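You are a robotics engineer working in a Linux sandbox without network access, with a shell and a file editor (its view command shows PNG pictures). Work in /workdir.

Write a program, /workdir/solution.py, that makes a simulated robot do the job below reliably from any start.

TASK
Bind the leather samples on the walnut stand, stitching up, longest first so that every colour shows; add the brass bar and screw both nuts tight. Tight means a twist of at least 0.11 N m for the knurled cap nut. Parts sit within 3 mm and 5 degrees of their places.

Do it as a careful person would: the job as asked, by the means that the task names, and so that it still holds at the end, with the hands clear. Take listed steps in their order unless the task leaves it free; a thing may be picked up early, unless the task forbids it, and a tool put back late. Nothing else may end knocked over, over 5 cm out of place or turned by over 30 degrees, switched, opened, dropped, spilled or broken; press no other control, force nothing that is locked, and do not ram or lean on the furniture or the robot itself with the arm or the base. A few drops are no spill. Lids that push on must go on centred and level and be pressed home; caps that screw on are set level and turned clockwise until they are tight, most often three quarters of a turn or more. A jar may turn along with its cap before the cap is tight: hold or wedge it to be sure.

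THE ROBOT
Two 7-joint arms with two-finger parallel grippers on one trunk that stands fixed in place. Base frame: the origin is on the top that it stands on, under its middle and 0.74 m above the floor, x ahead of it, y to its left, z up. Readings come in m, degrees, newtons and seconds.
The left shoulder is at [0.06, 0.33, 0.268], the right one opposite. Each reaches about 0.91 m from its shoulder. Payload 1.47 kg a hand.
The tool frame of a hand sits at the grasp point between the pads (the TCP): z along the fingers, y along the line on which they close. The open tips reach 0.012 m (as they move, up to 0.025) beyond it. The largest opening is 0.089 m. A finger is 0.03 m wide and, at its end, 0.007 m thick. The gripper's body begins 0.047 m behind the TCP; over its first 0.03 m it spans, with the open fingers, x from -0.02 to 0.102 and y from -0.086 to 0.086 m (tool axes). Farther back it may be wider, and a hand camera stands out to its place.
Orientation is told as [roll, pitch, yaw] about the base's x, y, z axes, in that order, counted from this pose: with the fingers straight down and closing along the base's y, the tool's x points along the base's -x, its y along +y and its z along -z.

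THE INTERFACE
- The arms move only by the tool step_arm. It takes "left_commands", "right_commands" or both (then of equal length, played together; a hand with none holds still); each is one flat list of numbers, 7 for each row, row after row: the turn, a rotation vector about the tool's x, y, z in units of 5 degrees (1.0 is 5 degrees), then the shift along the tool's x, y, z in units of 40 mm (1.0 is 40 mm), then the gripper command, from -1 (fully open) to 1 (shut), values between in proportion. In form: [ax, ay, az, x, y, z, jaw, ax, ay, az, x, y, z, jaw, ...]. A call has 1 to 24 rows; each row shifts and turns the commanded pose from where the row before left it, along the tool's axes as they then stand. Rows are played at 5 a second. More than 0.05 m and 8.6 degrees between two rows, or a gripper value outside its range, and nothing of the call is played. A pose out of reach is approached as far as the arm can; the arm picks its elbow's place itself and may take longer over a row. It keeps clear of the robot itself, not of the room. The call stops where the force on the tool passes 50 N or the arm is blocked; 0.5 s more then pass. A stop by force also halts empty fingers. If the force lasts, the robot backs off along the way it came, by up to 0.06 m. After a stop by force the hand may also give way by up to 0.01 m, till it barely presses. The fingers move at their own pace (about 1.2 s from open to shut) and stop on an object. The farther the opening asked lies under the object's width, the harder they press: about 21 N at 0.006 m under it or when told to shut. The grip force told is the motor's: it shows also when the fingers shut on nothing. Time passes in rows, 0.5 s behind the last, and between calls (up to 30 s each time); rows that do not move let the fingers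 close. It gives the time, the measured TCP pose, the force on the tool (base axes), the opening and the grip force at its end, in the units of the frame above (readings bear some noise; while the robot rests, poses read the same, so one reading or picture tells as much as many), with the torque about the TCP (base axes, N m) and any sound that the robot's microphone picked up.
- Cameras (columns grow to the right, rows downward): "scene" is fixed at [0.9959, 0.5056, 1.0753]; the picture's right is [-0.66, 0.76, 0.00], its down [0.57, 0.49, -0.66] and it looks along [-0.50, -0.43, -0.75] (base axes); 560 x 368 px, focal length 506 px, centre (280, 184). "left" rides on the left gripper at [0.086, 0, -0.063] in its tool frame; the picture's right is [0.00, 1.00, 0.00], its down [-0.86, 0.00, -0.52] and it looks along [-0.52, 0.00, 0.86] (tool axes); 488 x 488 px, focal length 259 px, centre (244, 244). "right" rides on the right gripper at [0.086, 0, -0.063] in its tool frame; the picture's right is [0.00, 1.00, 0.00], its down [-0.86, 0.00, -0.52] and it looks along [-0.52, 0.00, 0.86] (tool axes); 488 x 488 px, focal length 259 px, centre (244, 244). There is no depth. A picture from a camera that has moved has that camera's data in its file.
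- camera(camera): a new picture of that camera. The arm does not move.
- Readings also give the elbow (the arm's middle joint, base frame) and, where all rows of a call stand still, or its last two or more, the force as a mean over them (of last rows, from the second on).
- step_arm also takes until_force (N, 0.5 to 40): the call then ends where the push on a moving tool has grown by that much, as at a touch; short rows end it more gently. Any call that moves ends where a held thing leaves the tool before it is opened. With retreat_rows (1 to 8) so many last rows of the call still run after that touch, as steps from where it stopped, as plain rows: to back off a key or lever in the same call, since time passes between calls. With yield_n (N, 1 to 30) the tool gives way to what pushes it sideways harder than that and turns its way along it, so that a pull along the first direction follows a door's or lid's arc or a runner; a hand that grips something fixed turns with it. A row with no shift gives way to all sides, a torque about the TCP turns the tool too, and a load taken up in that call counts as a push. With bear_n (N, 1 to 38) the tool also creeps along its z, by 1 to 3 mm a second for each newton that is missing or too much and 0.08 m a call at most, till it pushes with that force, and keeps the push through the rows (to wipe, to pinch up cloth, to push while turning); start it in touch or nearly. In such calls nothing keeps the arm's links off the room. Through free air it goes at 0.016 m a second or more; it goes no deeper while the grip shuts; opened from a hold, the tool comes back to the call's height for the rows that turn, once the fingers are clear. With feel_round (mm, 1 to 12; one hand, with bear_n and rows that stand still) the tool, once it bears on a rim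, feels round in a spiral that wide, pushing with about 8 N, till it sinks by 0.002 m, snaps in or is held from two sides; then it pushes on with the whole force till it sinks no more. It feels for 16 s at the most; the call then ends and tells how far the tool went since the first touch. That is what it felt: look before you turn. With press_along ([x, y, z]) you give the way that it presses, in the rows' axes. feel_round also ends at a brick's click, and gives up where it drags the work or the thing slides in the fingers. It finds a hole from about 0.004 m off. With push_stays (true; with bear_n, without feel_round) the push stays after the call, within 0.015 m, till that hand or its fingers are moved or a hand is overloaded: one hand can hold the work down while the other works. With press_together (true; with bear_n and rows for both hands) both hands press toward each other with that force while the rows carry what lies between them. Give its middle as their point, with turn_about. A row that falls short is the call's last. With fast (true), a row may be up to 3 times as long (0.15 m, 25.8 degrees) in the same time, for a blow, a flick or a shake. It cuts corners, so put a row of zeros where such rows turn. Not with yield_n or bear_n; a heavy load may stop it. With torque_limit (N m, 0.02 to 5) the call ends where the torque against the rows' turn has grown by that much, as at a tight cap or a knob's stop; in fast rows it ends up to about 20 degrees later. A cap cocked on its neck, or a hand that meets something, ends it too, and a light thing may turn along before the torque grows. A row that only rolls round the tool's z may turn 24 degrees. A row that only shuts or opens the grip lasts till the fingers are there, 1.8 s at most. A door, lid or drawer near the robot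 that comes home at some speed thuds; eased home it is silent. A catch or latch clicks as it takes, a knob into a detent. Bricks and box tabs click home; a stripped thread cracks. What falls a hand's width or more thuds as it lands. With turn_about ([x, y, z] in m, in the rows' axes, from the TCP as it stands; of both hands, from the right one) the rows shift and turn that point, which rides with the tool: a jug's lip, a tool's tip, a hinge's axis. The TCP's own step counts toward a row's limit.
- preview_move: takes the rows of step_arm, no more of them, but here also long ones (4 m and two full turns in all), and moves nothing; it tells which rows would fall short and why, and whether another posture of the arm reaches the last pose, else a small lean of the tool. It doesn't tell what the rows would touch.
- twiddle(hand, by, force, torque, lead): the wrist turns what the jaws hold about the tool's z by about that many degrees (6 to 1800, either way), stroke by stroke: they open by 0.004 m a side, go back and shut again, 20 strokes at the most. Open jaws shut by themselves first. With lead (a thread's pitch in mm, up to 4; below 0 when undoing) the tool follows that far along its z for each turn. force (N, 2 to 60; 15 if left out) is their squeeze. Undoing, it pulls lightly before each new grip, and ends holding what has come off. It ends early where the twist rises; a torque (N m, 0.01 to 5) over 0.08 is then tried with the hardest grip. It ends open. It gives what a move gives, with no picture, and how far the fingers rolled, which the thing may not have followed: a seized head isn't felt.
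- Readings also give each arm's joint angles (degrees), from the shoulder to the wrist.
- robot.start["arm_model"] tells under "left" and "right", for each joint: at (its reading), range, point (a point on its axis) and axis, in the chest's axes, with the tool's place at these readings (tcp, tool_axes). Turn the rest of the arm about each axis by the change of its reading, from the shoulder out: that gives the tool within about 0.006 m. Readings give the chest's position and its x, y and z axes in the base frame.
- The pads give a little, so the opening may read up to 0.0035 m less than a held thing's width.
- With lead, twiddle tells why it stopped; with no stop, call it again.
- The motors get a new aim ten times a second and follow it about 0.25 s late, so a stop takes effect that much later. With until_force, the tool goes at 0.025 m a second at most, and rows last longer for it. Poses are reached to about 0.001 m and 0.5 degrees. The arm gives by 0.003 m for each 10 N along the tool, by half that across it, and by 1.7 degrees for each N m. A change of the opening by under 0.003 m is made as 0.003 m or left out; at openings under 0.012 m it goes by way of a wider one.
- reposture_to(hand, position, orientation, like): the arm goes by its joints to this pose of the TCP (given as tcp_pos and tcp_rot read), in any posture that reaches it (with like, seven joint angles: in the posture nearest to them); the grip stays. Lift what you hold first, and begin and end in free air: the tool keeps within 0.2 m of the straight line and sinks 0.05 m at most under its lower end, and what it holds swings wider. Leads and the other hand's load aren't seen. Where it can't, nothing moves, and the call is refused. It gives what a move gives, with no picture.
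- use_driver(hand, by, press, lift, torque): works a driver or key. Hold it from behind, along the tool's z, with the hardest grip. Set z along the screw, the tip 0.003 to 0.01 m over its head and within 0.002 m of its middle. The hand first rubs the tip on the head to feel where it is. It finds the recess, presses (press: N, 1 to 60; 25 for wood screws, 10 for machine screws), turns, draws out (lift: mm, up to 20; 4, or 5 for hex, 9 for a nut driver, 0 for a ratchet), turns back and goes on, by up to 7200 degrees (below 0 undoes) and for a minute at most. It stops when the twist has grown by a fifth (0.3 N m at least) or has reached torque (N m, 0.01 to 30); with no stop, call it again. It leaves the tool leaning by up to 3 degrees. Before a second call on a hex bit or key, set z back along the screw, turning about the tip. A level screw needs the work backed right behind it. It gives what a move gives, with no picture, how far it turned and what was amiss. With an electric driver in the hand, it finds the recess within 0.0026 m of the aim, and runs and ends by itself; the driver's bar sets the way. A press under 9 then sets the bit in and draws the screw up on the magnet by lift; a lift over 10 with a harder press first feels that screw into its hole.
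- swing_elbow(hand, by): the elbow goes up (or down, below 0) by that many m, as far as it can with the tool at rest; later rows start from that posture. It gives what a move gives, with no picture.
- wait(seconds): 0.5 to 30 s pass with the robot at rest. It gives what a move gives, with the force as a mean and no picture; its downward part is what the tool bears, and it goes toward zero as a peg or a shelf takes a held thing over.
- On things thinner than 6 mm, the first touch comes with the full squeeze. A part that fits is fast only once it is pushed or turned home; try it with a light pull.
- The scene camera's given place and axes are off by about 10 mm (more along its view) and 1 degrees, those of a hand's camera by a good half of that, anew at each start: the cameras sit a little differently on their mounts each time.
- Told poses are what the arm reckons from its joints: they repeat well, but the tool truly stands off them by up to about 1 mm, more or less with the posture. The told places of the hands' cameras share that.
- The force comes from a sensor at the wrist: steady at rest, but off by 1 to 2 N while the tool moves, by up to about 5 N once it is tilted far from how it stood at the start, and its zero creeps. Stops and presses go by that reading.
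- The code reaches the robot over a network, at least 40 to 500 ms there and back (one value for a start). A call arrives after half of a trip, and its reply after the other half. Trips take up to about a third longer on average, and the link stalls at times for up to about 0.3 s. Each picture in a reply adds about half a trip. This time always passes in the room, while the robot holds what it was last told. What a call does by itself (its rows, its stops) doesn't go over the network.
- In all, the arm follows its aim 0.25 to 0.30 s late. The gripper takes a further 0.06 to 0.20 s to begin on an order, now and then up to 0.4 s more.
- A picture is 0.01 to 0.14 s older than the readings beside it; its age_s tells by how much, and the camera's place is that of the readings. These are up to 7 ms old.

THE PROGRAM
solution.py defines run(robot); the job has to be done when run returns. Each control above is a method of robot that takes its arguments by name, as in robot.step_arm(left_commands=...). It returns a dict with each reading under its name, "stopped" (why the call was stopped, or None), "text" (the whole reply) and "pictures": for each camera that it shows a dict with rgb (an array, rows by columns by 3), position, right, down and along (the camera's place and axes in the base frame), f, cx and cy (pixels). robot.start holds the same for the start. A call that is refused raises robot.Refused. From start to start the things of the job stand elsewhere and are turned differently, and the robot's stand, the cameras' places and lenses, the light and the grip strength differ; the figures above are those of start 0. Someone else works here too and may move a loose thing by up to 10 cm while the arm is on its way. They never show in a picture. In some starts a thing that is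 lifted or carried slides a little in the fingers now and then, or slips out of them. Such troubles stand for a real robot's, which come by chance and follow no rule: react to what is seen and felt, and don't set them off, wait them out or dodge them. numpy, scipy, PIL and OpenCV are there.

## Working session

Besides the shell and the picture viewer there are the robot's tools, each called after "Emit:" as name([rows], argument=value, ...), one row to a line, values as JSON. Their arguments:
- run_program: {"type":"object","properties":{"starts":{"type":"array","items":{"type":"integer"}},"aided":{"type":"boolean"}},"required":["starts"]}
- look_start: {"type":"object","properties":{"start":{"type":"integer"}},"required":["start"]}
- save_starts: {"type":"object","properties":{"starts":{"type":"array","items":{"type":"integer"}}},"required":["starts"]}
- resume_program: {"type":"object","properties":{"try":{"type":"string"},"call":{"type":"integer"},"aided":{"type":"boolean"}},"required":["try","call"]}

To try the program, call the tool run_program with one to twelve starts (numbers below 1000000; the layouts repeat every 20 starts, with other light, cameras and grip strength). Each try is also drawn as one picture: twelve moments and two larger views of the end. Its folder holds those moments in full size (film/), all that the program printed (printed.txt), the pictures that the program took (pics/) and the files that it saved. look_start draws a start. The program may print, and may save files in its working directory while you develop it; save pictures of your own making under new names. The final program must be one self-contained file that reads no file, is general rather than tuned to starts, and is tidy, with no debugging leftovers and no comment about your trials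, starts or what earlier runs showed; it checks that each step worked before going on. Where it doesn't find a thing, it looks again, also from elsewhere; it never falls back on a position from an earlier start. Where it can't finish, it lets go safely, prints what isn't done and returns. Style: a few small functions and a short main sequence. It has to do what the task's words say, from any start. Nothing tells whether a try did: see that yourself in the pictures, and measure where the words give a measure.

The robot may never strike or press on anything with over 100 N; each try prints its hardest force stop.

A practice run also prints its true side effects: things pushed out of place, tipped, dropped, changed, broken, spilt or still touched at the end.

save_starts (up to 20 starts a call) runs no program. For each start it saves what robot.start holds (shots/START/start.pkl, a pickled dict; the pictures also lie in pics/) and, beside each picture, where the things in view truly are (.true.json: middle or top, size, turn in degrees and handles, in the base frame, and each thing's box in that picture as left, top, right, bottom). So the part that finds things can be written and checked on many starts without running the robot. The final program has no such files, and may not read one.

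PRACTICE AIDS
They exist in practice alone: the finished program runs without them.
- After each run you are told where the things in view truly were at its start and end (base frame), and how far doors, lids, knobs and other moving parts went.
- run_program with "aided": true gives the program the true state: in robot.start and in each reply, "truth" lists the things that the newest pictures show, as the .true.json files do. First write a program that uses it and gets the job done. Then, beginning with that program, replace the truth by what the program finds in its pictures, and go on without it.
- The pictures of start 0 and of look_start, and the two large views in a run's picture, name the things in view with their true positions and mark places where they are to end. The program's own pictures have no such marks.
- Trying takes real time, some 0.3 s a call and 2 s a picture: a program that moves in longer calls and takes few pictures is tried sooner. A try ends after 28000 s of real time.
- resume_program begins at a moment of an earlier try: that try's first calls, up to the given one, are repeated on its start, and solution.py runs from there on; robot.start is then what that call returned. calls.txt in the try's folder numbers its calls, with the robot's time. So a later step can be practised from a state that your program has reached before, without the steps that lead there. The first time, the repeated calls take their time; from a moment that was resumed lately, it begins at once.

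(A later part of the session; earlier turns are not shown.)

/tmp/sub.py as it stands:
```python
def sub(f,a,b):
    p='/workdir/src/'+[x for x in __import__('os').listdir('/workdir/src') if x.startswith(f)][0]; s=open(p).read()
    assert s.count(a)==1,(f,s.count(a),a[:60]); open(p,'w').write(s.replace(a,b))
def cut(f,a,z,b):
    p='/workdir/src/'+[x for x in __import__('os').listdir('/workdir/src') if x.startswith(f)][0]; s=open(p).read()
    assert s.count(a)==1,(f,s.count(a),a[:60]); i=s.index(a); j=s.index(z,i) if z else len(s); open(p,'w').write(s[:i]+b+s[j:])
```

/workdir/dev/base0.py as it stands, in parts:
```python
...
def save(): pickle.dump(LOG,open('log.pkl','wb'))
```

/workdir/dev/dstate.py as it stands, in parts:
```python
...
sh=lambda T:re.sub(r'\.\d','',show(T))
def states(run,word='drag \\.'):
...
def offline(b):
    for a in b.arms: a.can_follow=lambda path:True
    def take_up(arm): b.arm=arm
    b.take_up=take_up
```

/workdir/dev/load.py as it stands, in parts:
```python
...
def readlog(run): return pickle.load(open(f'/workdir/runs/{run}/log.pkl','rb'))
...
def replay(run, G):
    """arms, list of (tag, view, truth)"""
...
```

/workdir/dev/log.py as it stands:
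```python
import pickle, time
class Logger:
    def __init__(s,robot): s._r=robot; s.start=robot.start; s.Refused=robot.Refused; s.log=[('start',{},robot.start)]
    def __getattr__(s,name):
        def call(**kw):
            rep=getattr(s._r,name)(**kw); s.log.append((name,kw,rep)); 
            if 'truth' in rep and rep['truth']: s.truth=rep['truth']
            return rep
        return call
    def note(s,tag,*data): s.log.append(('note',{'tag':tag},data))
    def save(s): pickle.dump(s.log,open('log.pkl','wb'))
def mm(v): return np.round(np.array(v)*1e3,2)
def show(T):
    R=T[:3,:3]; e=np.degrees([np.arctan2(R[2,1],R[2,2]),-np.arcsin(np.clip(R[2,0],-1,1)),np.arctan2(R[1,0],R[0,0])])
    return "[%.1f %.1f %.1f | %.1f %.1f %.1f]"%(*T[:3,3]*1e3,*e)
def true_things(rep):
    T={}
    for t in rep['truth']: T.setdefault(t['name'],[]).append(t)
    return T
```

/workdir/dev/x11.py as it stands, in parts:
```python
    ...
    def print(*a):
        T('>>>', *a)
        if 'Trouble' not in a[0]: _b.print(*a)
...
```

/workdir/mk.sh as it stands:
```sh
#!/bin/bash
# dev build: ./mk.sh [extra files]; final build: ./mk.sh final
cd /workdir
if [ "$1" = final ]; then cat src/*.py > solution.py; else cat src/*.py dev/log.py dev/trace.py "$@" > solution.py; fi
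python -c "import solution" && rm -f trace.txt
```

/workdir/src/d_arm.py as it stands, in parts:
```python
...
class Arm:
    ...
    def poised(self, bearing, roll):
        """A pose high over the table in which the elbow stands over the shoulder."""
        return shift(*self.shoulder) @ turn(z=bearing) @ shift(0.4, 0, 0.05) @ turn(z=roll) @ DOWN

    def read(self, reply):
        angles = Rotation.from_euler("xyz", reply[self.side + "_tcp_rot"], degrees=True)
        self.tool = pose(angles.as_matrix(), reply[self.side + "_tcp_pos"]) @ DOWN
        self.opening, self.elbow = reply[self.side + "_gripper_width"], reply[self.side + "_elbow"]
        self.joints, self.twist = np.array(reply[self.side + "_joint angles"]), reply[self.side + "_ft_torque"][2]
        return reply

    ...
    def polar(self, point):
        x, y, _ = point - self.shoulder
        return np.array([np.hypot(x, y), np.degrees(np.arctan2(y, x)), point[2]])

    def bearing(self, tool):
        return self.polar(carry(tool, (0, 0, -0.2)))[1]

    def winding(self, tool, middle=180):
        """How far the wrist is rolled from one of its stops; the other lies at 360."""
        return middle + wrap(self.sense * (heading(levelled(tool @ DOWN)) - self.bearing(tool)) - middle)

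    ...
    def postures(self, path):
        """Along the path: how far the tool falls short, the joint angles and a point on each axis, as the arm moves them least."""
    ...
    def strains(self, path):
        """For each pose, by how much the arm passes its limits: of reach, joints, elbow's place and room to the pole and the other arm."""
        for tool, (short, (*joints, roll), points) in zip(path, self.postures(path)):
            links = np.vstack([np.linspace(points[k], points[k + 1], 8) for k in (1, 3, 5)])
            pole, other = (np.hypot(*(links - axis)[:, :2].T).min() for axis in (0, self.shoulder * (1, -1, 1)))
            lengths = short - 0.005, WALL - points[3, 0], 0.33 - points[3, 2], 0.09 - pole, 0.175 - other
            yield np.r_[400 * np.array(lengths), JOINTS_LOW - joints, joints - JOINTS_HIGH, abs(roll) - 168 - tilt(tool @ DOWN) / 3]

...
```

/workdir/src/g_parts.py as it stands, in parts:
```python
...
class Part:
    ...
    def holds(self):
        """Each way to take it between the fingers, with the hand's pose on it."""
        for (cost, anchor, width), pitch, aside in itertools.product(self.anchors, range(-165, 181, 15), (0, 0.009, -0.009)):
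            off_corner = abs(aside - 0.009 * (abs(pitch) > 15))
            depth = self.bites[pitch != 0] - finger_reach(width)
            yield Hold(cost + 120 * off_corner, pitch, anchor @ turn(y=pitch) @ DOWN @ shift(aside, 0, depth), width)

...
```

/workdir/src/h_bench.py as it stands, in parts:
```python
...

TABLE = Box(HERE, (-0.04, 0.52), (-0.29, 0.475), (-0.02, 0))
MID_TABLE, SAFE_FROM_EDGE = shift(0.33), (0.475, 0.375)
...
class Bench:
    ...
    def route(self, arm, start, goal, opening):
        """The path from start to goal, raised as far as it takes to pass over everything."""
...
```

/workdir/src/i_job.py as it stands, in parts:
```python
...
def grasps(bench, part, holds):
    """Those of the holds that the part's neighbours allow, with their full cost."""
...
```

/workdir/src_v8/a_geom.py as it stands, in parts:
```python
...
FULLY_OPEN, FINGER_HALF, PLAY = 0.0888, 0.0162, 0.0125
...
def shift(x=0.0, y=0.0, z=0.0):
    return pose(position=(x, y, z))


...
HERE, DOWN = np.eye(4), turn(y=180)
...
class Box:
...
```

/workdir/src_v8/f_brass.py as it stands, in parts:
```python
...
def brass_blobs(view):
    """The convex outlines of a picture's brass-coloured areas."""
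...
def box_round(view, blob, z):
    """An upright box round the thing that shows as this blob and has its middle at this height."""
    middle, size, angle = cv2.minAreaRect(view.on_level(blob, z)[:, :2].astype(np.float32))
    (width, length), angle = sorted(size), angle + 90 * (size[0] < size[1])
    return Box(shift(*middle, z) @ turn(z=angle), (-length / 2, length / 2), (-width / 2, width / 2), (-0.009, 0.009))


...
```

```bash
cd /workdir && grep -n "spot box\|picture" runs/049_start54/trace.txt | sed -n 8,32p | cut -c1-200; cat src/g_parts.py; cat src/f_brass.py; ls runs/049_start54/pics | head -40
```

```text
9:[  45.0 #36 cpu    1]     picture 8 left [280.2 -130.3 189.2 | 180.0 -27.7 -170.0]
11:[  57.0 #42 cpu    4]     picture 9 left [355.7 49.3 140.3 | -179.9 0.1 -1.5]
12:[  60.1 #46 cpu    4]     picture 10 left [395.0 48.4 140.1 | -179.9 0.1 -1.5]
13:[  64.0 #50 cpu    4]     picture 11 left [425.8 47.5 140.2 | -179.8 0.1 38.6]
16:[  86.3 #60 cpu    5]     picture 12 right [353.9 48.9 140.6 | 180.0 0.1 -1.2]
17:[  89.4 #64 cpu    5]     picture 13 right [394.9 47.6 140.1 | 180.0 0.0 -1.5]
18:[  93.3 #68 cpu    5]     picture 14 right [424.7 47.2 139.7 | 179.9 0.1 -41.5]
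34:[  93.3 #68 cpu   53]     spot box [470.5 246.4 6.0 | 0.0 -0.0 155.5][7.63 7.23 9.  ]
35:[  93.3 #68 cpu   53]     spot box [217.3 379.7 6.0 | 0.0 -0.0 33.8][28.2  13.01  9.  ]
36:[  93.3 #68 cpu   53]     spot box [16.1 256.3 6.0 | 0.0 -0.0 161.6][12.73  7.32  9.  ]
41:[ 149.0 #79 cpu   55]     picture 15 left [28.1 166.6 41.5 | -179.8 -40.3 150.2]
51:[ 194.5 #95 cpu   64]     picture 16 left [13.2 248.0 53.4 | 179.7 30.1 -104.9]
62:[ 234.2 #118 cpu   65]     picture 17 left [355.0 31.4 190.3 | -180.0 -24.9 -170.0]
63:[ 237.9 #122 cpu   65]     picture 18 left [324.8 131.4 190.5 | 179.9 -50.0 -169.6]
64:[ 241.7 #126 cpu   65]     picture 19 left [354.6 191.4 190.7 | 179.9 -25.2 -170.0]
65:[ 246.6 #130 cpu   65]     picture 20 left [424.5 331.5 190.8 | 179.9 -25.1 -170.0]
66:[ 251.0 #134 cpu   65]     picture 21 left [474.3 190.9 189.8 | 179.9 -25.2 -170.0]
67:[ 255.9 #138 cpu   66]     picture 22 left [464.2 -88.9 189.1 | 179.9 -25.2 -170.0]
68:[ 259.9 #142 cpu   66]     picture 23 left [334.4 -148.9 189.9 | 179.9 -25.2 -170.0]
69:[ 263.2 #146 cpu   66]     picture 24 left [275.1 -139.0 189.3 | 179.9 -27.8 -170.0]
96:[ 263.2 #146 cpu   68]     spot box [470.3 246.0 6.0 | 0.0 -0.0 155.7][7.65 7.57 9.  ]
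97:[ 263.2 #146 cpu   68]     spot box [217.8 379.5 6.0 | 0.0 -0.0 29.1][28.01 12.86  9.  ]
101:[ 274.8 #152 cpu   69]     picture 25 left [499.9 262.4 38.0 | 179.7 -0.1 -149.9]
103:[ 287.0 #159 cpu   69]     picture 26 left [487.5 216.4 37.3 | -179.9 0.1 119.8]
109:[ 298.4 #165 cpu   73]     picture 27 left [470.5 245.0 57.4 | -179.9 0.0 0.2]
# ---------------------------------------------------------------- parts

Hold = collections.namedtuple("Hold", "cost pitch pose width")
STANCES = [turn(y=pitch) @ DOWN @ shift(aside, 0, -finger_reach(0)) for pitch, aside in ((0, 0), (0, 0.011), (0, -0.011), (20, 0.013), (40, 0.013))]


class Part:
    """A thing to be bound: frame is where it lies, if that is known, near where it was last, and place where it belongs on the stand."""
    frame, near, lay, tried, misses, slid = None, None, None, False, 0, ()
    rolls, tips = (0,), range(-165, 181, 15)

    def box(self, grown=0.0):
        return self.body.moved(self.frame, grown)

    def gape(self, width):
        """How wide the fingers come down round it; near an arm's foot fully, which keeps their tips off that."""
        return FULLY_OPEN if np.linalg.norm(from_foot(self.box().frame)) < 0.11 else width + PLAY

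    def holds(self):
        """Each way to take it between the fingers, with the hand's pose on it."""
        for (cost, anchor, width), pitch, aside in itertools.product(self.anchors, range(-165, 181, 15), (0, 0.009, -0.009)):
            off_corner = abs(aside - 0.009 * (abs(pitch) > 15))
            depth = self.bites[pitch != 0] - finger_reach(width)
            yield Hold(cost + 120 * off_corner, pitch, anchor @ turn(y=pitch) @ DOWN @ shift(aside, 0, depth), width)

    def pushes(self, middle, bearing):
        """Poses in which the shut fingers stand squarely behind it, to push it along."""
        half, along = self.body.half, abs(turn(z=bearing)[:3, 0] @ middle[:3, :3])
        extent = along @ (half - self.rounding) + np.linalg.norm(along * self.rounding)
        behind = shift(*middle[:3, 3]) @ turn(z=bearing) @ shift(-extent - 0.0125, 0, min(abs(middle[2, :3]) @ half / 3, 0.0025))
        return [behind @ turn(z=yaw) @ stance for yaw in (-90, 90) for stance in STANCES if (along * (extent - 0.008) < half).all()]

    def presses(self, middle):
        return []

    def seat(self, stand, hand):
        """Where the hand, posed so on it, has it in its place; turned as far as may be to keep the camera toward the robot."""
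        return min((stand @ self.place @ turn(z=spin) @ hand for spin in self.spins), key=lambda tool: abs(heading(tool @ DOWN)))


class Plate(Part):
    bites, rounding = (0.004, 0.005), np.array([0.003, 0.003, 0.0025])

    def presses(self, middle):
        """Poses in which the shut fingers stand on its uppermost face, toward the lower edge, to draw it along."""
        upward = abs(middle[2, :3])
        top = carry(middle, np.where(upward == upward.max(), 1, -0.45 * (upward > 0.1)) * np.sign(middle[2, :3]) * self.body.half)
        return [shift(*top) @ turn(z=heading(middle) + yaw) @ stance for yaw in range(0, 360, 45) for stance in STANCES]

    def in_fingers(self, view, frame):
        """Where it hangs in the fingers, as near to where it was gripped as the picture allows."""
        fits = [refit([view], self.outline, frame, slack) for slack in self.slacks]
        frame, support = best((frame, support - 0.1 * rank) for rank, (frame, support) in enumerate(fits))
        if support < 0.3:
            raise Trouble(f"{self.name} has shifted in the fingers")
        return frame

    def is_on(self, stand, view, blockers):
        """Whether its outline shows at its place, with another colour beyond its free end."""
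        place = stand @ self.place
        frame, support = refit([view], self.outline, place, (0, 0, 1, 0.001, 0.001, 0.001), blockers)
        return support > 0.3 and distance(frame, place) < 0.004 and contrast([view], place, self.end) > 0.15


class Sample(Plate):
    spins, thick, slacks = (0,), SAMPLE_THICK, [(1, 5, 1, 0.005, 0.001, 0.003)]
    rolls, tips = (0, 180), range(-75, 76, 15)
    across, grip = SAMPLE_WIDTH, shift(0.115, 0, finger_reach(SAMPLE_WIDTH) - 0.0035) @ DOWN

    def __init__(self, number):
        self.length = self.size = SAMPLE_LENGTHS[number]
        self.end = self.length - HOLE_INSET
        self.name, self.outline = f"sample {number + 1}", sample_outline(self.length)
        self.place = shift(z=STAND_TOP + SAMPLE_THICK * (number + 1))
        self.body = Box(HERE, (-HOLE_INSET, self.end), (-SAMPLE_WIDTH / 2, SAMPLE_WIDTH / 2), (-self.thick, 0))
        middle = min(self.length / 2 - HOLE_INSET, 0.055)
        self.anchors = [(30 * abs(x - middle), shift(x, 0, -0.0025) @ turn(z=yaw), SAMPLE_WIDTH)
                        for x in {middle, 0.002, self.length - 0.03} for yaw in (0, 180)]
        if self.length + PLAY < FULLY_OPEN:
            self.anchors += [(0.3 + 30 * abs(y), shift(middle, y, -0.0025) @ turn(z=yaw), self.length)
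                             for y in (0, -0.014, 0.014) for yaw in (90, 270)]

    def suits(self, hold):
        """Whether the camera sees past the sample to the posts when it is held so."""
        return (hold.pose @ CAMERA)[0, 3] < -0.02

    def confirm(self, views):
        """Forgets where it lay unless it still shows there."""
        if self.frame is not None:
            frame, support = refit(views, self.outline, self.frame, (0, 0, 3, 0.005, 0.005, 0.002))
            self.frame = frame if support - 0.3 * holes_missing(views, frame) > 0.42 else None

    def follow(self, view):
        """Finds it again in a picture from just above, and tells from the seams which way up it is."""
        top = self.frame if tilt(self.frame) < 90 else self.frame @ TURNED_OVER
        top, support = fit_plate([view], self.outline, refit([view], self.outline, top, (1, 1, 3, 0.005, 0.005, 0.005))[0])
        self.frame = top if stitching(view, top, self.length) > STITCHED else top @ TURNED_OVER
        return support - 0.3 * holes_missing([view], top) > 0.38


class Bar(Plate):
    name, spins, thick, size, end = "the bar", (0, 180), BAR_THICK, SAMPLE_WIDTH, BAR_WIDTH / 2
    outline, slacks = staticmethod(bar_outline), [(0.5, 0.7, 0.5, 0.002, 0.0005, 0.0003)] + Sample.slacks
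    anchors = [(0, shift(z=-0.0025) @ turn(z=yaw), BAR_WIDTH if yaw % 180 else SAMPLE_WIDTH) for yaw in (0, 180, 90, 270)]
    across, grip = BAR_WIDTH, shift(z=finger_reach(BAR_WIDTH) - 0.005) @ turn(z=90) @ DOWN
    place = shift(z=STAND_TOP + len(SAMPLE_LENGTHS) * SAMPLE_THICK + BAR_THICK)
    body = Box(HERE, (-BAR_WIDTH / 2, BAR_WIDTH / 2), (-SAMPLE_WIDTH / 2, SAMPLE_WIDTH / 2), (-BAR_THICK, 0))

    def suits(self, hold):
        return hold.width > BAR_WIDTH

    def sightings(self, views, point):
        return [(frame, support) for frame, support in fit_bar(views, point) if support > (0.65 if frame[2, 3] > 0.035 else 0.5)]

    def follow(self, view):
        self.frame, support = refit([view], self.outline, self.frame, (1, 1, 3, 0.003, 0.003, 0.001))
        return support > 0.35


class Nut(Part):
    size, bites, spins, turned = 2 * NUT_RADIUS, (0.005, 0.0065), range(0, 360, 15), 0
    anchors = [(0, shift(z=NUT_HEIGHT / 2) @ turn(z=yaw), 2 * NUT_RADIUS) for yaw in spins]
    across, grip = size, shift(z=finger_reach(size) + 0.0045) @ DOWN
    rounding = np.array([0.008, 0.008, 0.006])
    body = Box(HERE, (-NUT_RADIUS, NUT_RADIUS), (-NUT_RADIUS, NUT_RADIUS), (0, NUT_HEIGHT))

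    def __init__(self, side):
        self.name, self.place = "the second nut" if side > 0 else "the first nut", Bar.place @ shift(y=side * HOLE_Y)

    def suits(self, hold):
        """Whether it stands upright and on the axis that the wrist turns about when it is held so."""
        return np.hypot(*hold.pose[:2, 3]) < 0.001 and tilt(self.frame) < 1

    def sightings(self, views, point):
        self.views = views
        return [(frame, score) for frame, score in [fit_nut(views, point)] if score > 0.28]

    def follow(self, view):
        middle = self.box().frame[:3, 3]
        self.views = self.views[-2:] + [view]
        fresh, _ = fit_nut(self.views, middle)
        turned = self.frame if tilt(inv(self.frame) @ fresh) < 25 else fresh
        self.frame, score = fit_nut([view], middle, pose(turned[:3, :3])[None])
        return score > 0.26


# ---------------------------------------------------------------- finding brass

COMPASS = arc((0, 0, 0), 1, 0, 352.5, 48)[:, :2]
NUT_POINTS = np.vstack([arc((0, 0, z - NUT_HEIGHT / 2), radius, 0, 345, 24)[:, :3] for radius, z in
                        ((0.0088, 0), (0.0086, 0.011), (0.008, 0.012), (0.004, 0.0135), (0, NUT_HEIGHT))])
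NUT_TURNS = np.array([turn(z=yaw) @ turn(y=tip) for tip in range(0, 181, 15) for yaw in range(0, 360, 10) if tip % 180 or not yaw])


def brass_blobs(view):
    """The convex outlines of a picture's brass-coloured areas."""
    red, green, blue = view.image.transpose(2, 0, 1) + 4
    mask = (blue / np.percentile(blue / green, 85) < 0.56 * green) & (red > 0.95 * green) & (red < 2 * green)
    mask = cv2.morphologyEx(mask.astype(np.uint8), cv2.MORPH_OPEN, np.ones((3, 3)))
    mask = cv2.morphologyEx(mask, cv2.MORPH_CLOSE, np.ones((5, 5)))
    contours, _ = cv2.findContours(mask, cv2.RETR_EXTERNAL, cv2.CHAIN_APPROX_NONE)
    return [cv2.convexHull(contour)[:, 0].astype(float) for contour in contours if len(contour) > 20]


def box_round(view, blob, z):
    """An upright box round the thing that shows as this blob and has its middle at this height."""
    middle, size, angle = cv2.minAreaRect(view.on_level(blob, z)[:, :2].astype(np.float32))
    (width, length), angle = sorted(size), angle + 90 * (size[0] < size[1])
    return Box(shift(*middle, z) @ turn(z=angle), (-length / 2, length / 2), (-width / 2, width / 2), (-0.009, 0.009))


def boxes_near(view, point, within):
    """The boxes round the blobs that lie near the point, the nearest first."""
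    boxes = [box_round(view, blob, point[2]) for blob in brass_blobs(view)]
    boxes = [box for box in boxes if distance(box.frame, shift(*point)) < within and box.half[1] > 0.003]
    return sorted(boxes, key=lambda box: distance(box.frame, shift(*point)))


def brass_spots(views, ground, known):
    """Boxes round whatever is of brass, lies on the ground and is not one of the known things."""
    found, spots = [], []
    for view in views:
        eye = view.camera[:3, 3]
        for blob in brass_blobs(view):
            ray = view.on_level(np.tile((blob.min(0) + blob.max(0)) / 2, (101, 1)), np.linspace(0.1, 0, 101)[:, None])
            landed = np.any([box.hides(eye, ray, 0) | box.hides(eye, ray - (0, 0, 0.007), 0) for box in ground], 0)
            point = ray[landed.argmax()]
            if landed.any() and not any(box.hides(eye, point, 0.003) for box in known):
                cut_off = abs(blob - view.centre).max() > view.centre[0] - 2
                found.append((cut_off - unit(eye - point)[2], box_round(view, blob, point[2])))
    for _, box in sorted(found, key=lambda item: item[0]):
        narrowest = 0.006 if box.frame[2, 3] > 0.035 else 0.004
        if box.half[1] > narrowest and box.half[0] < 0.04 and not any(headroom([box], [spot]) > 0 for spot in spots):
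            spots.append(box)
    return spots


def nut_silhouettes(view, middle, turns):
    """For each turn of a nut near the middle: how well it matches the picture, and at which pixel."""
    shades = np.log(view.image + 6)
    shades = np.dstack([shades[..., 1] - shades[..., 2], shades[..., :2].mean(2)])
    centre = view.project(middle)
    reach = ((view.project(middle + NUT_POINTS @ turns[:, :3, :3].transpose(0, 2, 1)) - centre) @ COMPASS.T).max(1)
    radii = reach[:, None] / np.maximum(COMPASS @ COMPASS.T, 1e-6)
    normals, edge = COMPASS[radii.argmin(2)][:, None], (radii.min(2)[..., None] * COMPASS)[:, None]
    chosen = np.tile(np.r_[centre, 0], (len(turns), 1))
    for shifts, sizes in ((range(-4, 5), [0]), ((-0.4, 0, 0.4), (-0.5, 0, 0.7))):
        tries = chosen[:, None] + list(itertools.product(shifts, shifts, sizes))
        pixels = [edge + tries[:, :, None, :2] + (tries[:, :, None, 2:] + side) * normals for side in (-1, 1)]
        inner, outer = (cv2.remap(shades, side.reshape(len(turns), -1, 2).astype(np.float32), None, cv2.INTER_LINEAR) for side in pixels)
        yellower, brighter = np.moveaxis((inner - outer).reshape(len(turns), -1, len(COMPASS), 2), 3, 0)
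        yellower = np.maximum(yellower, 0)
        scores = np.sqrt(yellower * (abs(brighter) + yellower)).clip(0, 0.9).mean(2)
        chosen = tries[np.arange(len(turns)), scores.argmax(1)]
    return scores.max(1), chosen[:, :2]


def bore_evidence(view, frame, offset):
    """Above zero where a dark bore shows in an even face, below where that should show but does not."""
    facing = unit(frame[:3, 3] - view.camera[:3, 3]) @ frame[:3, 2]
    if facing < 0.3:
        return 0.0
    rings = np.array([arc((0, 0, -NUT_HEIGHT / 2), radius, 0, 345, 24)[:, :3] for radius in (0.002, 0.0042, 0.0065)])
    bore, *face = np.log(view.colours(view.project(carry(frame, rings)) + offset)[..., :2].sum(2) + 12)
    return facing ** 2 * np.clip(np.percentile(face[0] - bore, 25) - np.mean(abs(face - np.median(face))), -0.25, 0.15)


def fit_nut(views, point, turns=NUT_TURNS):
    """The pose of the nut whose middle is near the point, and how clearly it shows."""
    scores, rays = 0.01 * np.isin(np.round(turns[:, 2, 2], 2), (-1, 0, 1)), []
    for view in views:
        middles = [box.frame[:3, 3] for box in boxes_near(view, point, 0.02)[:1]] + [point]
        matches, pixels, middle = max(((*nut_silhouettes(view, middle, turns), middle) for middle in middles), key=lambda fit: fit[0].max())
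        if matches.max() > 0.2:
            bores = [bore_evidence(view, shift(*middle) @ turned, pixel - view.project(middle)) for turned, pixel in zip(turns, pixels)]
            scores = scores + (matches + bores) / len(views)
            rays.append((view.camera[:3, 3], unit(view.rays(pixels))))
    k = scores.argmax()
    weights = [1e-6 * np.eye(3) + np.diag((0, 0, 0.01))] + [np.eye(3) - np.outer(ray[k], ray[k]) for _, ray in rays]
    places = [point] + [eye for eye, _ in rays]
    middle = np.linalg.solve(sum(weights), sum(weight @ place for weight, place in zip(weights, places)))
    return shift(*middle) @ turns[k] @ shift(z=-NUT_HEIGHT / 2), scores[k]


def fit_bar(views, point):
    """The poses in which a bar near the point fits the pictures, each with its support."""
    tips = [(0, 0), (0, 15), (0, -15), (15, 0), (-15, 0), (30, 0), (-30, 0), (0, 30), (0, -30), (0, 90), (0, -90)]
    guesses = [box.frame @ turn(z=90) @ turn(x=roll) @ turn(y=pitch) @ shift(z=BAR_THICK / 2)
               for view in views for box in boxes_near(view, point, 0.025) if box.half[0] > 0.018 for roll, pitch in tips]
    guesses = [search(views, bar_outline, guess, (0.003, 0.003, 0.003), 0.0015) for guess in guesses]
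    return [fit_plate(views, bar_outline, guess) for guess in distinct(guesses)]


000_left.json
000_left.png
000_right.json
000_right.png
000_scene.json
000_scene.png
010_left.json
010_left.png
015_left.json
015_left.png
020_left.json
020_left.png
025_left.json
025_left.png
029_left.json
029_left.png
034_left.json
034_left.png
039_left.json
039_left.png
044_left.json
044_left.png
051_left.json
051_left.png
056_left.json
056_left.png
060_left.json
060_left.png
074_right.json
074_right.png
078_right.json
078_right.png
083_right.json
083_right.png
098_left.json
098_left.png
118_left.json
118_left.png
144_left.json
144_left.png
```

```bash
cd /workdir && cat dev/load.py | head -60; python - <<'E'
from PIL import Image
import glob
fs=sorted(glob.glob('/workdir/runs/049_start54/pics/*_left.png')); print([f[-12:] for f in fs])
sel=[fs[2],fs[12],fs[13],fs[15]]
im=Image.new('RGB',(976,976))
for i,f in enumerate(sel): im.paste(Image.open(f).convert('RGB'),(488*(i%2),488*(i//2)))
im.save('/workdir/m.png')
E
```

```text
import pickle, sys, glob
sys.path.insert(0,'/workdir')
def source(*extra):
    return ''.join(open(f).read() for f in sorted(glob.glob('/workdir/src/*.py'))+list(extra))
def readlog(run): return pickle.load(open(f'/workdir/runs/{run}/log.pkl','rb'))
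import numpy as np
class FakeRobot:
    def __init__(s,start): s.start=start
def replay(run, G):
    """arms, list of (tag, view, truth)"""
    log=readlog(run); robot=FakeRobot(log[0][2]); arms={s:G['Arm'](robot,s) for s in ('left','right')}; out=[]
    for i,(n,kw,rep) in enumerate(log):
        if n=='note':
            if kw['tag']=='mount': out[-1][1].arm.mount=rep[0]
            continue
        if 'left_tcp_pos' in rep and n!='preview_move':
            for a in arms.values(): a.read(rep)
        if n=='camera' and kw['camera']!='scene':
            side=kw['camera']; v=G['View'](rep['pictures'][side],arms[side]); v.index=i
            tag=log[i+1][1]['tag'] if i+1<len(log) and log[i+1][0]=='note' else None
            v.rgb=rep['pictures'][side]['rgb']
            out.append((tag,v,rep.get('truth')))
    return arms,out
def montage(ims,n,path='/workdir/m.png'):
    import cv2
    ims=[np.dstack([i]*3) if i.ndim==2 else i for i in ims]
    while len(ims)%n: ims.append(ims[0]*0)
    cv2.imwrite(path,np.vstack([np.hstack(ims[k:k+n]) for k in range(0,len(ims),n)]).astype(np.uint8)[...,::-1])
RUNS=['016_start0','016_start8','016_start9','016_start14','017_start20','017_start28','017_start34','017_start39']
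['000_left.png', '010_left.png', '015_left.png', '020_left.png', '025_left.png', '029_left.png', '034_left.png', '039_left.png', '044_left.png', '051_left.png', '056_left.png', '060_left.png', '098_left.png', '118_left.png', '144_left.png', '148_left.png', '153_left.png', '157_left.png', '161_left.png', '166_left.png', '170_left.png', '174_left.png', '181_left.png', '188_left.png', '195_left.png', '212_left.png', '219_left.png', '225_left.png']
```

View /workdir/m.png

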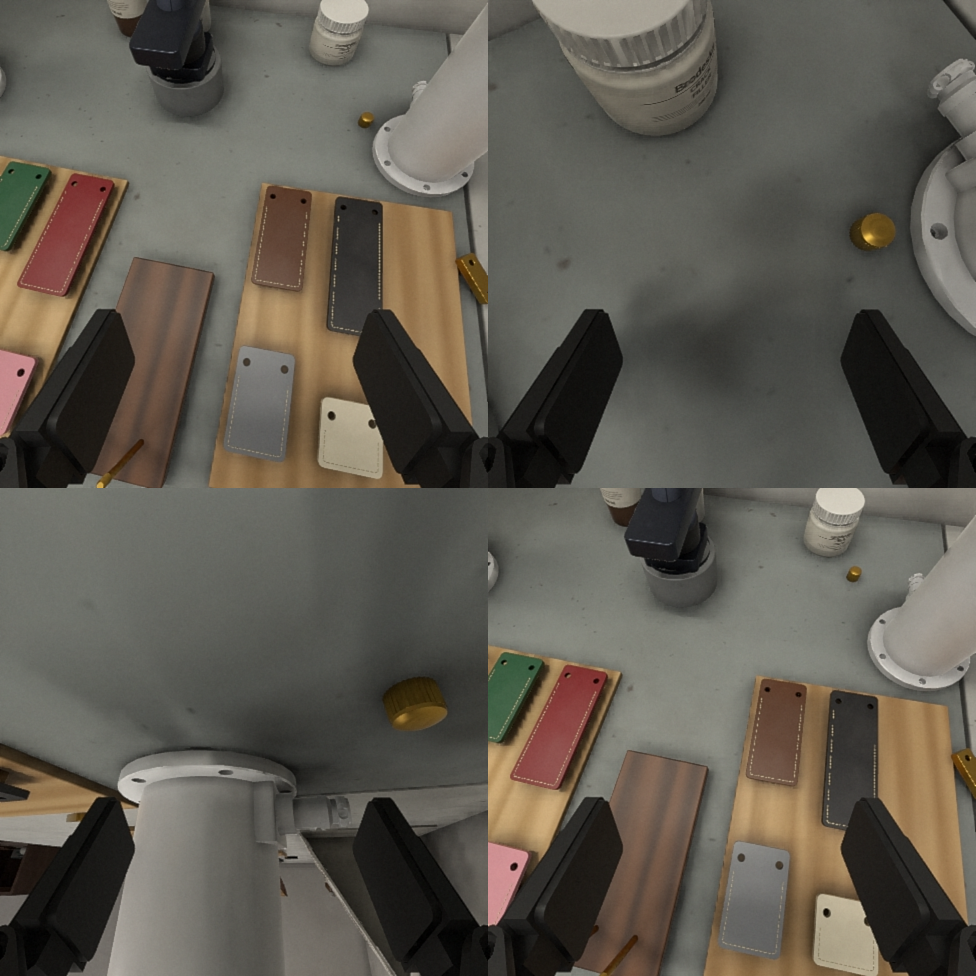

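```bash
cd /workdir && cat > /tmp/q13.py <<'E'
exec(open('/workdir/dev/dstate.py').read())
np.set_printoptions(precision=3,suppress=True,linewidth=200)
arms,out=replay('049_start54',globals())
for k in (15,16,17,18,19):
    v=out[k][1]
    for blob in brass_blobs(v):
        B=box_round(v,blob,0.007); print(k,sh(B.frame),B.half)
L=readlog('049_start54')
seen=set()
for n,kw,r in L:
    if n!='note' and 'truth' in r:
        for t in r['truth']:
            if 'nut' in t['name'] or 'jar' in t['name'] or 'bottle' in t['name']:
                key=(t['name'],tuple(np.round(t.get('middle',t.get('top')),3)))
                if key not in seen: seen.add(key); print(key,t.get('size'))
E
python /tmp/q13.py | head -50
```

```text
15 [227 383 7 | 0 -0 45] [0.017 0.003 0.009]
15 [-52 244 7 | 0 -0 113] [0.018 0.009 0.009]
16 [453 75 7 | 0 -0 18] [0.024 0.003 0.009]
16 [451 31 7 | 0 -0 1] [0.023 0.003 0.009]
16 [396 -172 7 | 0 -0 177] [0.048 0.026 0.009]
17 [445 53 7 | 0 -0 148] [0.02  0.003 0.009]
17 [217 371 7 | 0 -0 173] [0.025 0.012 0.009]
17 [-52 244 7 | 0 -0 168] [0.013 0.007 0.009]
18 [469 244 7 | 0 -0 10] [0.01  0.008 0.009]
18 [470 21 7 | 0 -0 136] [0.008 0.003 0.009]
18 [452 -6 7 | 0 -0 127] [0.036 0.002 0.009]
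18 [220 380 7 | 0 -0 26] [0.026 0.013 0.009]
19 [469 244 7 | 0 -0 143] [0.009 0.007 0.009]
19 [284 526 7 | 0 -0 21] [0.013 0.013 0.009]
19 [231 525 7 | 0 -0 35] [0.016 0.015 0.009]
19 [218 379 7 | 0 -0 29] [0.028 0.013 0.009]
19 [175 520 7 | 0 -0 15] [0.015 0.008 0.009]Traceback (most recent call last):
  File "/tmp/q13.py", line 14, in <module>
    key=(t['name'],tuple(np.round(t.get('middle',t.get('top')),3)))
                         ~~~~~~~~^^^^^^^^^^^^^^^^^^^^^^^^^^^^^^^^
    return _wrapfunc(a, 'round', decimals=decimals, out=out)
    return _wrapit(obj, method, *args, **kwds)
    result = getattr(arr, method)(*args, **kwds)
TypeError: unsupported operand type(s) for *: 'NoneType' and 'float'
```

```bash
cd /workdir && cat > /tmp/q11.py <<'E'
exec(open('/workdir/dev/dstate.py').read())
np.set_printoptions(precision=3,suppress=True,linewidth=200)
call,b,part,_=next(states('042_start94')); offline(b)
arm=b.arms[0]; b.spots=[]
def report(path):
    S=np.array(list(arm.strains(path))); PP=list(arm.postures(path)); s,j,p=PP[-1]
    return 'top %.3f'%max(t[2,3] for t in path),j.round(),'min elbow x %.3f'%min(p[3,0] for s,j,p in PP),{k:round(v) for k,v in enumerate(S.max(0)) if v>0}
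for xyz in ((-0.052,0.244,0.0005),(-0.05,0.15,0.0005),(-0.03,0.2,0.0005)):
  part.frame=shift(*xyz); print(xyz)
  pre=arm.poised(arm.polar(part.frame[:3,3])[1]/2,180)
  arm.joints=np.array([-arm.sense*arm.bearing(pre),-15,0,120,0,75,arm.winding(pre)-180]); *_,(e,j,p)=arm.postures([pre]*6); arm.joints=j; arm.tool=arm.aim=pre
  for h in sorted(grasps(b,part,part.holds()),key=lambda h:h.cost)[:25]:
    tool=part.frame@h.pose; path=b.route(arm,arm.aim,tool,FULLY_OPEN)+[tool]
    if max(t[2,3] for t in path)<0.5: print('  %.1f'%h.cost,sh(tool),*report(path))
E
python /tmp/q11.py | cut -c1-200
```

```text
(-0.052, 0.244, 0.0005)
  4.2 [-43 235 24 | 180 -60 135] top 0.318 [  85.   10.   -2.  164.   37.   65. -176.] min elbow x 0.051 {}
  4.2 [-41 238 24 | 180 -60 150] top 0.329 [ 155.  158.    4.  131.  201. -159. -288.] min elbow x 0.001 {0: 76, 2: 141, 10: 177, 12: 58, 15: 41, 17: 100}
  5.2 [-40 237 23 | 180 15 -30] top 0.318 [ 43.  48.  62. 218.  60. -81.  25.] min elbow x -0.048 {0: 94, 10: 99, 14: 39}
  5.6 [-50 242 28 | 180 30 -45] top 0.318 [108. -41.   8. 197.  37.  50.  29.] min elbow x -0.019 {0: 33, 14: 18}
  5.6 [-50 243 28 | 180 30 -30] top 0.318 [  87. -146.    9.  213.   35.  129.   67.] min elbow x -0.043 {0: 1, 2: 111, 6: 46, 14: 34}
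  5.9 [-45 237 23 | 180 30 -45] top 0.318 [100. -35.  17. 202.  42.  39.  19.] min elbow x -0.020 {0: 57, 14: 23}
  5.9 [-43 239 23 | 180 30 -30] top 0.318 [  87. -144.   11.  213.   35.  126.   66.] min elbow x -0.046 {0: 1, 2: 107, 6: 44, 14: 34}
  6.9 [-45 232 20 | 180 -45 120] top 0.318 [ 100.   -2.   -1.  168.   33.   56. -169.] min elbow x 0.051 {}
  6.9 [-42 234 20 | 180 -45 135] top 0.318 [ 141.  -38.  -42.  194.   34.   69. -188.] min elbow x 0.051 {0: 90, 14: 15, 17: 5}
  6.9 [-40 237 20 | 180 -45 150] top 0.320 [ 135.  -53.  -98.  189.  -44.   64. -100.] min elbow x 0.045 {0: 42, 14: 10}
  7.6 [-40 232 16 | 180 -60 135] top 0.318 [  85.   13.   -2.  163.   37.   64. -177.] min elbow x 0.051 {}
  7.6 [-38 235 16 | 180 -60 150] top 0.329 [ 141.  143.  -71.  160.  106. -150. -271.] min elbow x -0.036 {0: 61, 2: 123, 10: 168, 12: 43, 17: 83}
(-0.05, 0.15, 0.0005)
  5.2 [-38 156 23 | 180 15 30] top 0.318 [110. -38.  33. 189.  72.  23. 102.] min elbow x -0.046 {0: 0, 14: 10}
  5.2 [-40 159 23 | 180 15 45] top 0.318 [101. -56.  66. 191.  88.  41. 122.] min elbow x -0.053 {0: 3, 2: 13, 14: 12}
(-0.03, 0.2, 0.0005)
  2.0 [-30 200 27 | 180 0 -90] top 0.318 [114. -51.  37. 190.  42.  43.  15.] min elbow x -0.009 {14: 11}
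  2.0 [-30 200 27 | 180 0 -0] top 0.318 [102. -57.  58. 188.  63.  54.  94.] min elbow x -0.066 {14: 9}
  2.0 [-30 200 27 | 180 0 90] top 0.318 [ 123.  -49.    7.  192.    9.   37. -149.] min elbow x 0.039 {14: 13, 17: 6}
  2.0 [-30 200 27 | 180 0 -75] top 0.318 [112. -51.  40. 190.  46.  44.  28.] min elbow x -0.019 {14: 11}
  3.1 [-27 208 27 | 180 0 -105] top 0.318 [119. -57.  34. 192.  40.  47.   4.] min elbow x -0.009 {14: 13}
  3.1 [-30 191 27 | 180 0 -90] top 0.318 [110. -46.  36. 188.  41.  39.  13.] min elbow x -0.001 {14: 9}
  3.1 [-30 209 27 | 180 0 -90] top 0.318 [118. -56.  38. 192.  44.  47.  18.] min elbow x -0.017 {14: 13}
  3.1 [-25 192 27 | 180 0 -60] top 0.318 [107. -49.  41. 189.  47.  43.  39.] min elbow x -0.025 {14: 10}
  3.1 [-23 193 27 | 180 0 -45] top 0.318 [106. -51.  44. 189.  50.  45.  52.] min elbow x -0.038 {14: 10}
  3.1 [-22 195 27 | 180 0 -30] top 0.318 [105. -53.  48. 189.  53.  48.  66.] min elbow x -0.050 {14: 10}
  3.1 [-21 197 27 | 180 0 -15] top 0.318 [104. -56.  52. 189.  57.  51.  79.] min elbow x -0.061 {14: 10}
  3.1 [-21 200 27 | 180 0 -0] top 0.318 [111. -55.  40. 191.  46.  47. 102.] min elbow x -0.035 {14: 12}
  3.1 [-22 204 27 | 180 0 30] top 0.318 [ 98. -64.  65. 188.  70.  60. 119.] min elbow x -0.091 {0: 1, 2: 8, 14: 9}
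  3.1 [-30 209 27 | 180 0 90] top 0.318 [ 125.  -55.   10.  194.   12.   41. -148.] min elbow x 0.039 {14: 15, 17: 9}
  3.1 [-30 191 27 | 180 0 90] top 0.318 [ 122.  -44.    1.  190.    2.   34. -148.] min elbow x 0.040 {14: 11, 17: 6}
  3.1 [-27 191 27 | 180 0 105] top 0.318 [ 121.  -45.    4.  191.    5.   34. -135.] min elbow x 0.039 {14: 12}
  3.1 [-27 191 27 | 180 0 -75] top 0.318 [109. -47.  38. 189.  44.  41.  26.] min elbow x -0.013 {14: 10}
  3.1 [-21 202 27 | 180 0 15] top 0.318 [100. -61.  60. 189.  65.  57. 106.] min elbow x -0.082 {2: 4, 14: 10}
  3.4 [-29 198 28 | 180 -30 120] top 0.318 [ 104.  -16.   -3.  173.   25.   49. -159.] min elbow x 0.047 {}
  3.5 [-27 195 25 | 180 15 -60] top 0.318 [ 90. -33.  31. 181.  42.  46.  22.] min elbow x -0.000 {14: 2}
  3.5 [-26 196 25 | 180 15 -45] top 0.318 [ 91. -37.  30. 184.  47.  46.  32.] min elbow x -0.011 {14: 5}
  3.5 [-25 197 25 | 180 15 -30] top 0.318 [ 94. -43.  29. 187.  51.  46.  45.] min elbow x -0.024 {14: 8}
```

```bash
cd /workdir && python - <<'E'
exec(open('/tmp/sub.py').read())
sub('h_','TABLE = Box(HERE, (-0.04, 0.52)','TABLE = Box(HERE, (-0.07, 0.52)')
E
./mk.sh; cp -r src src_v9
```

```text
(no output)
```

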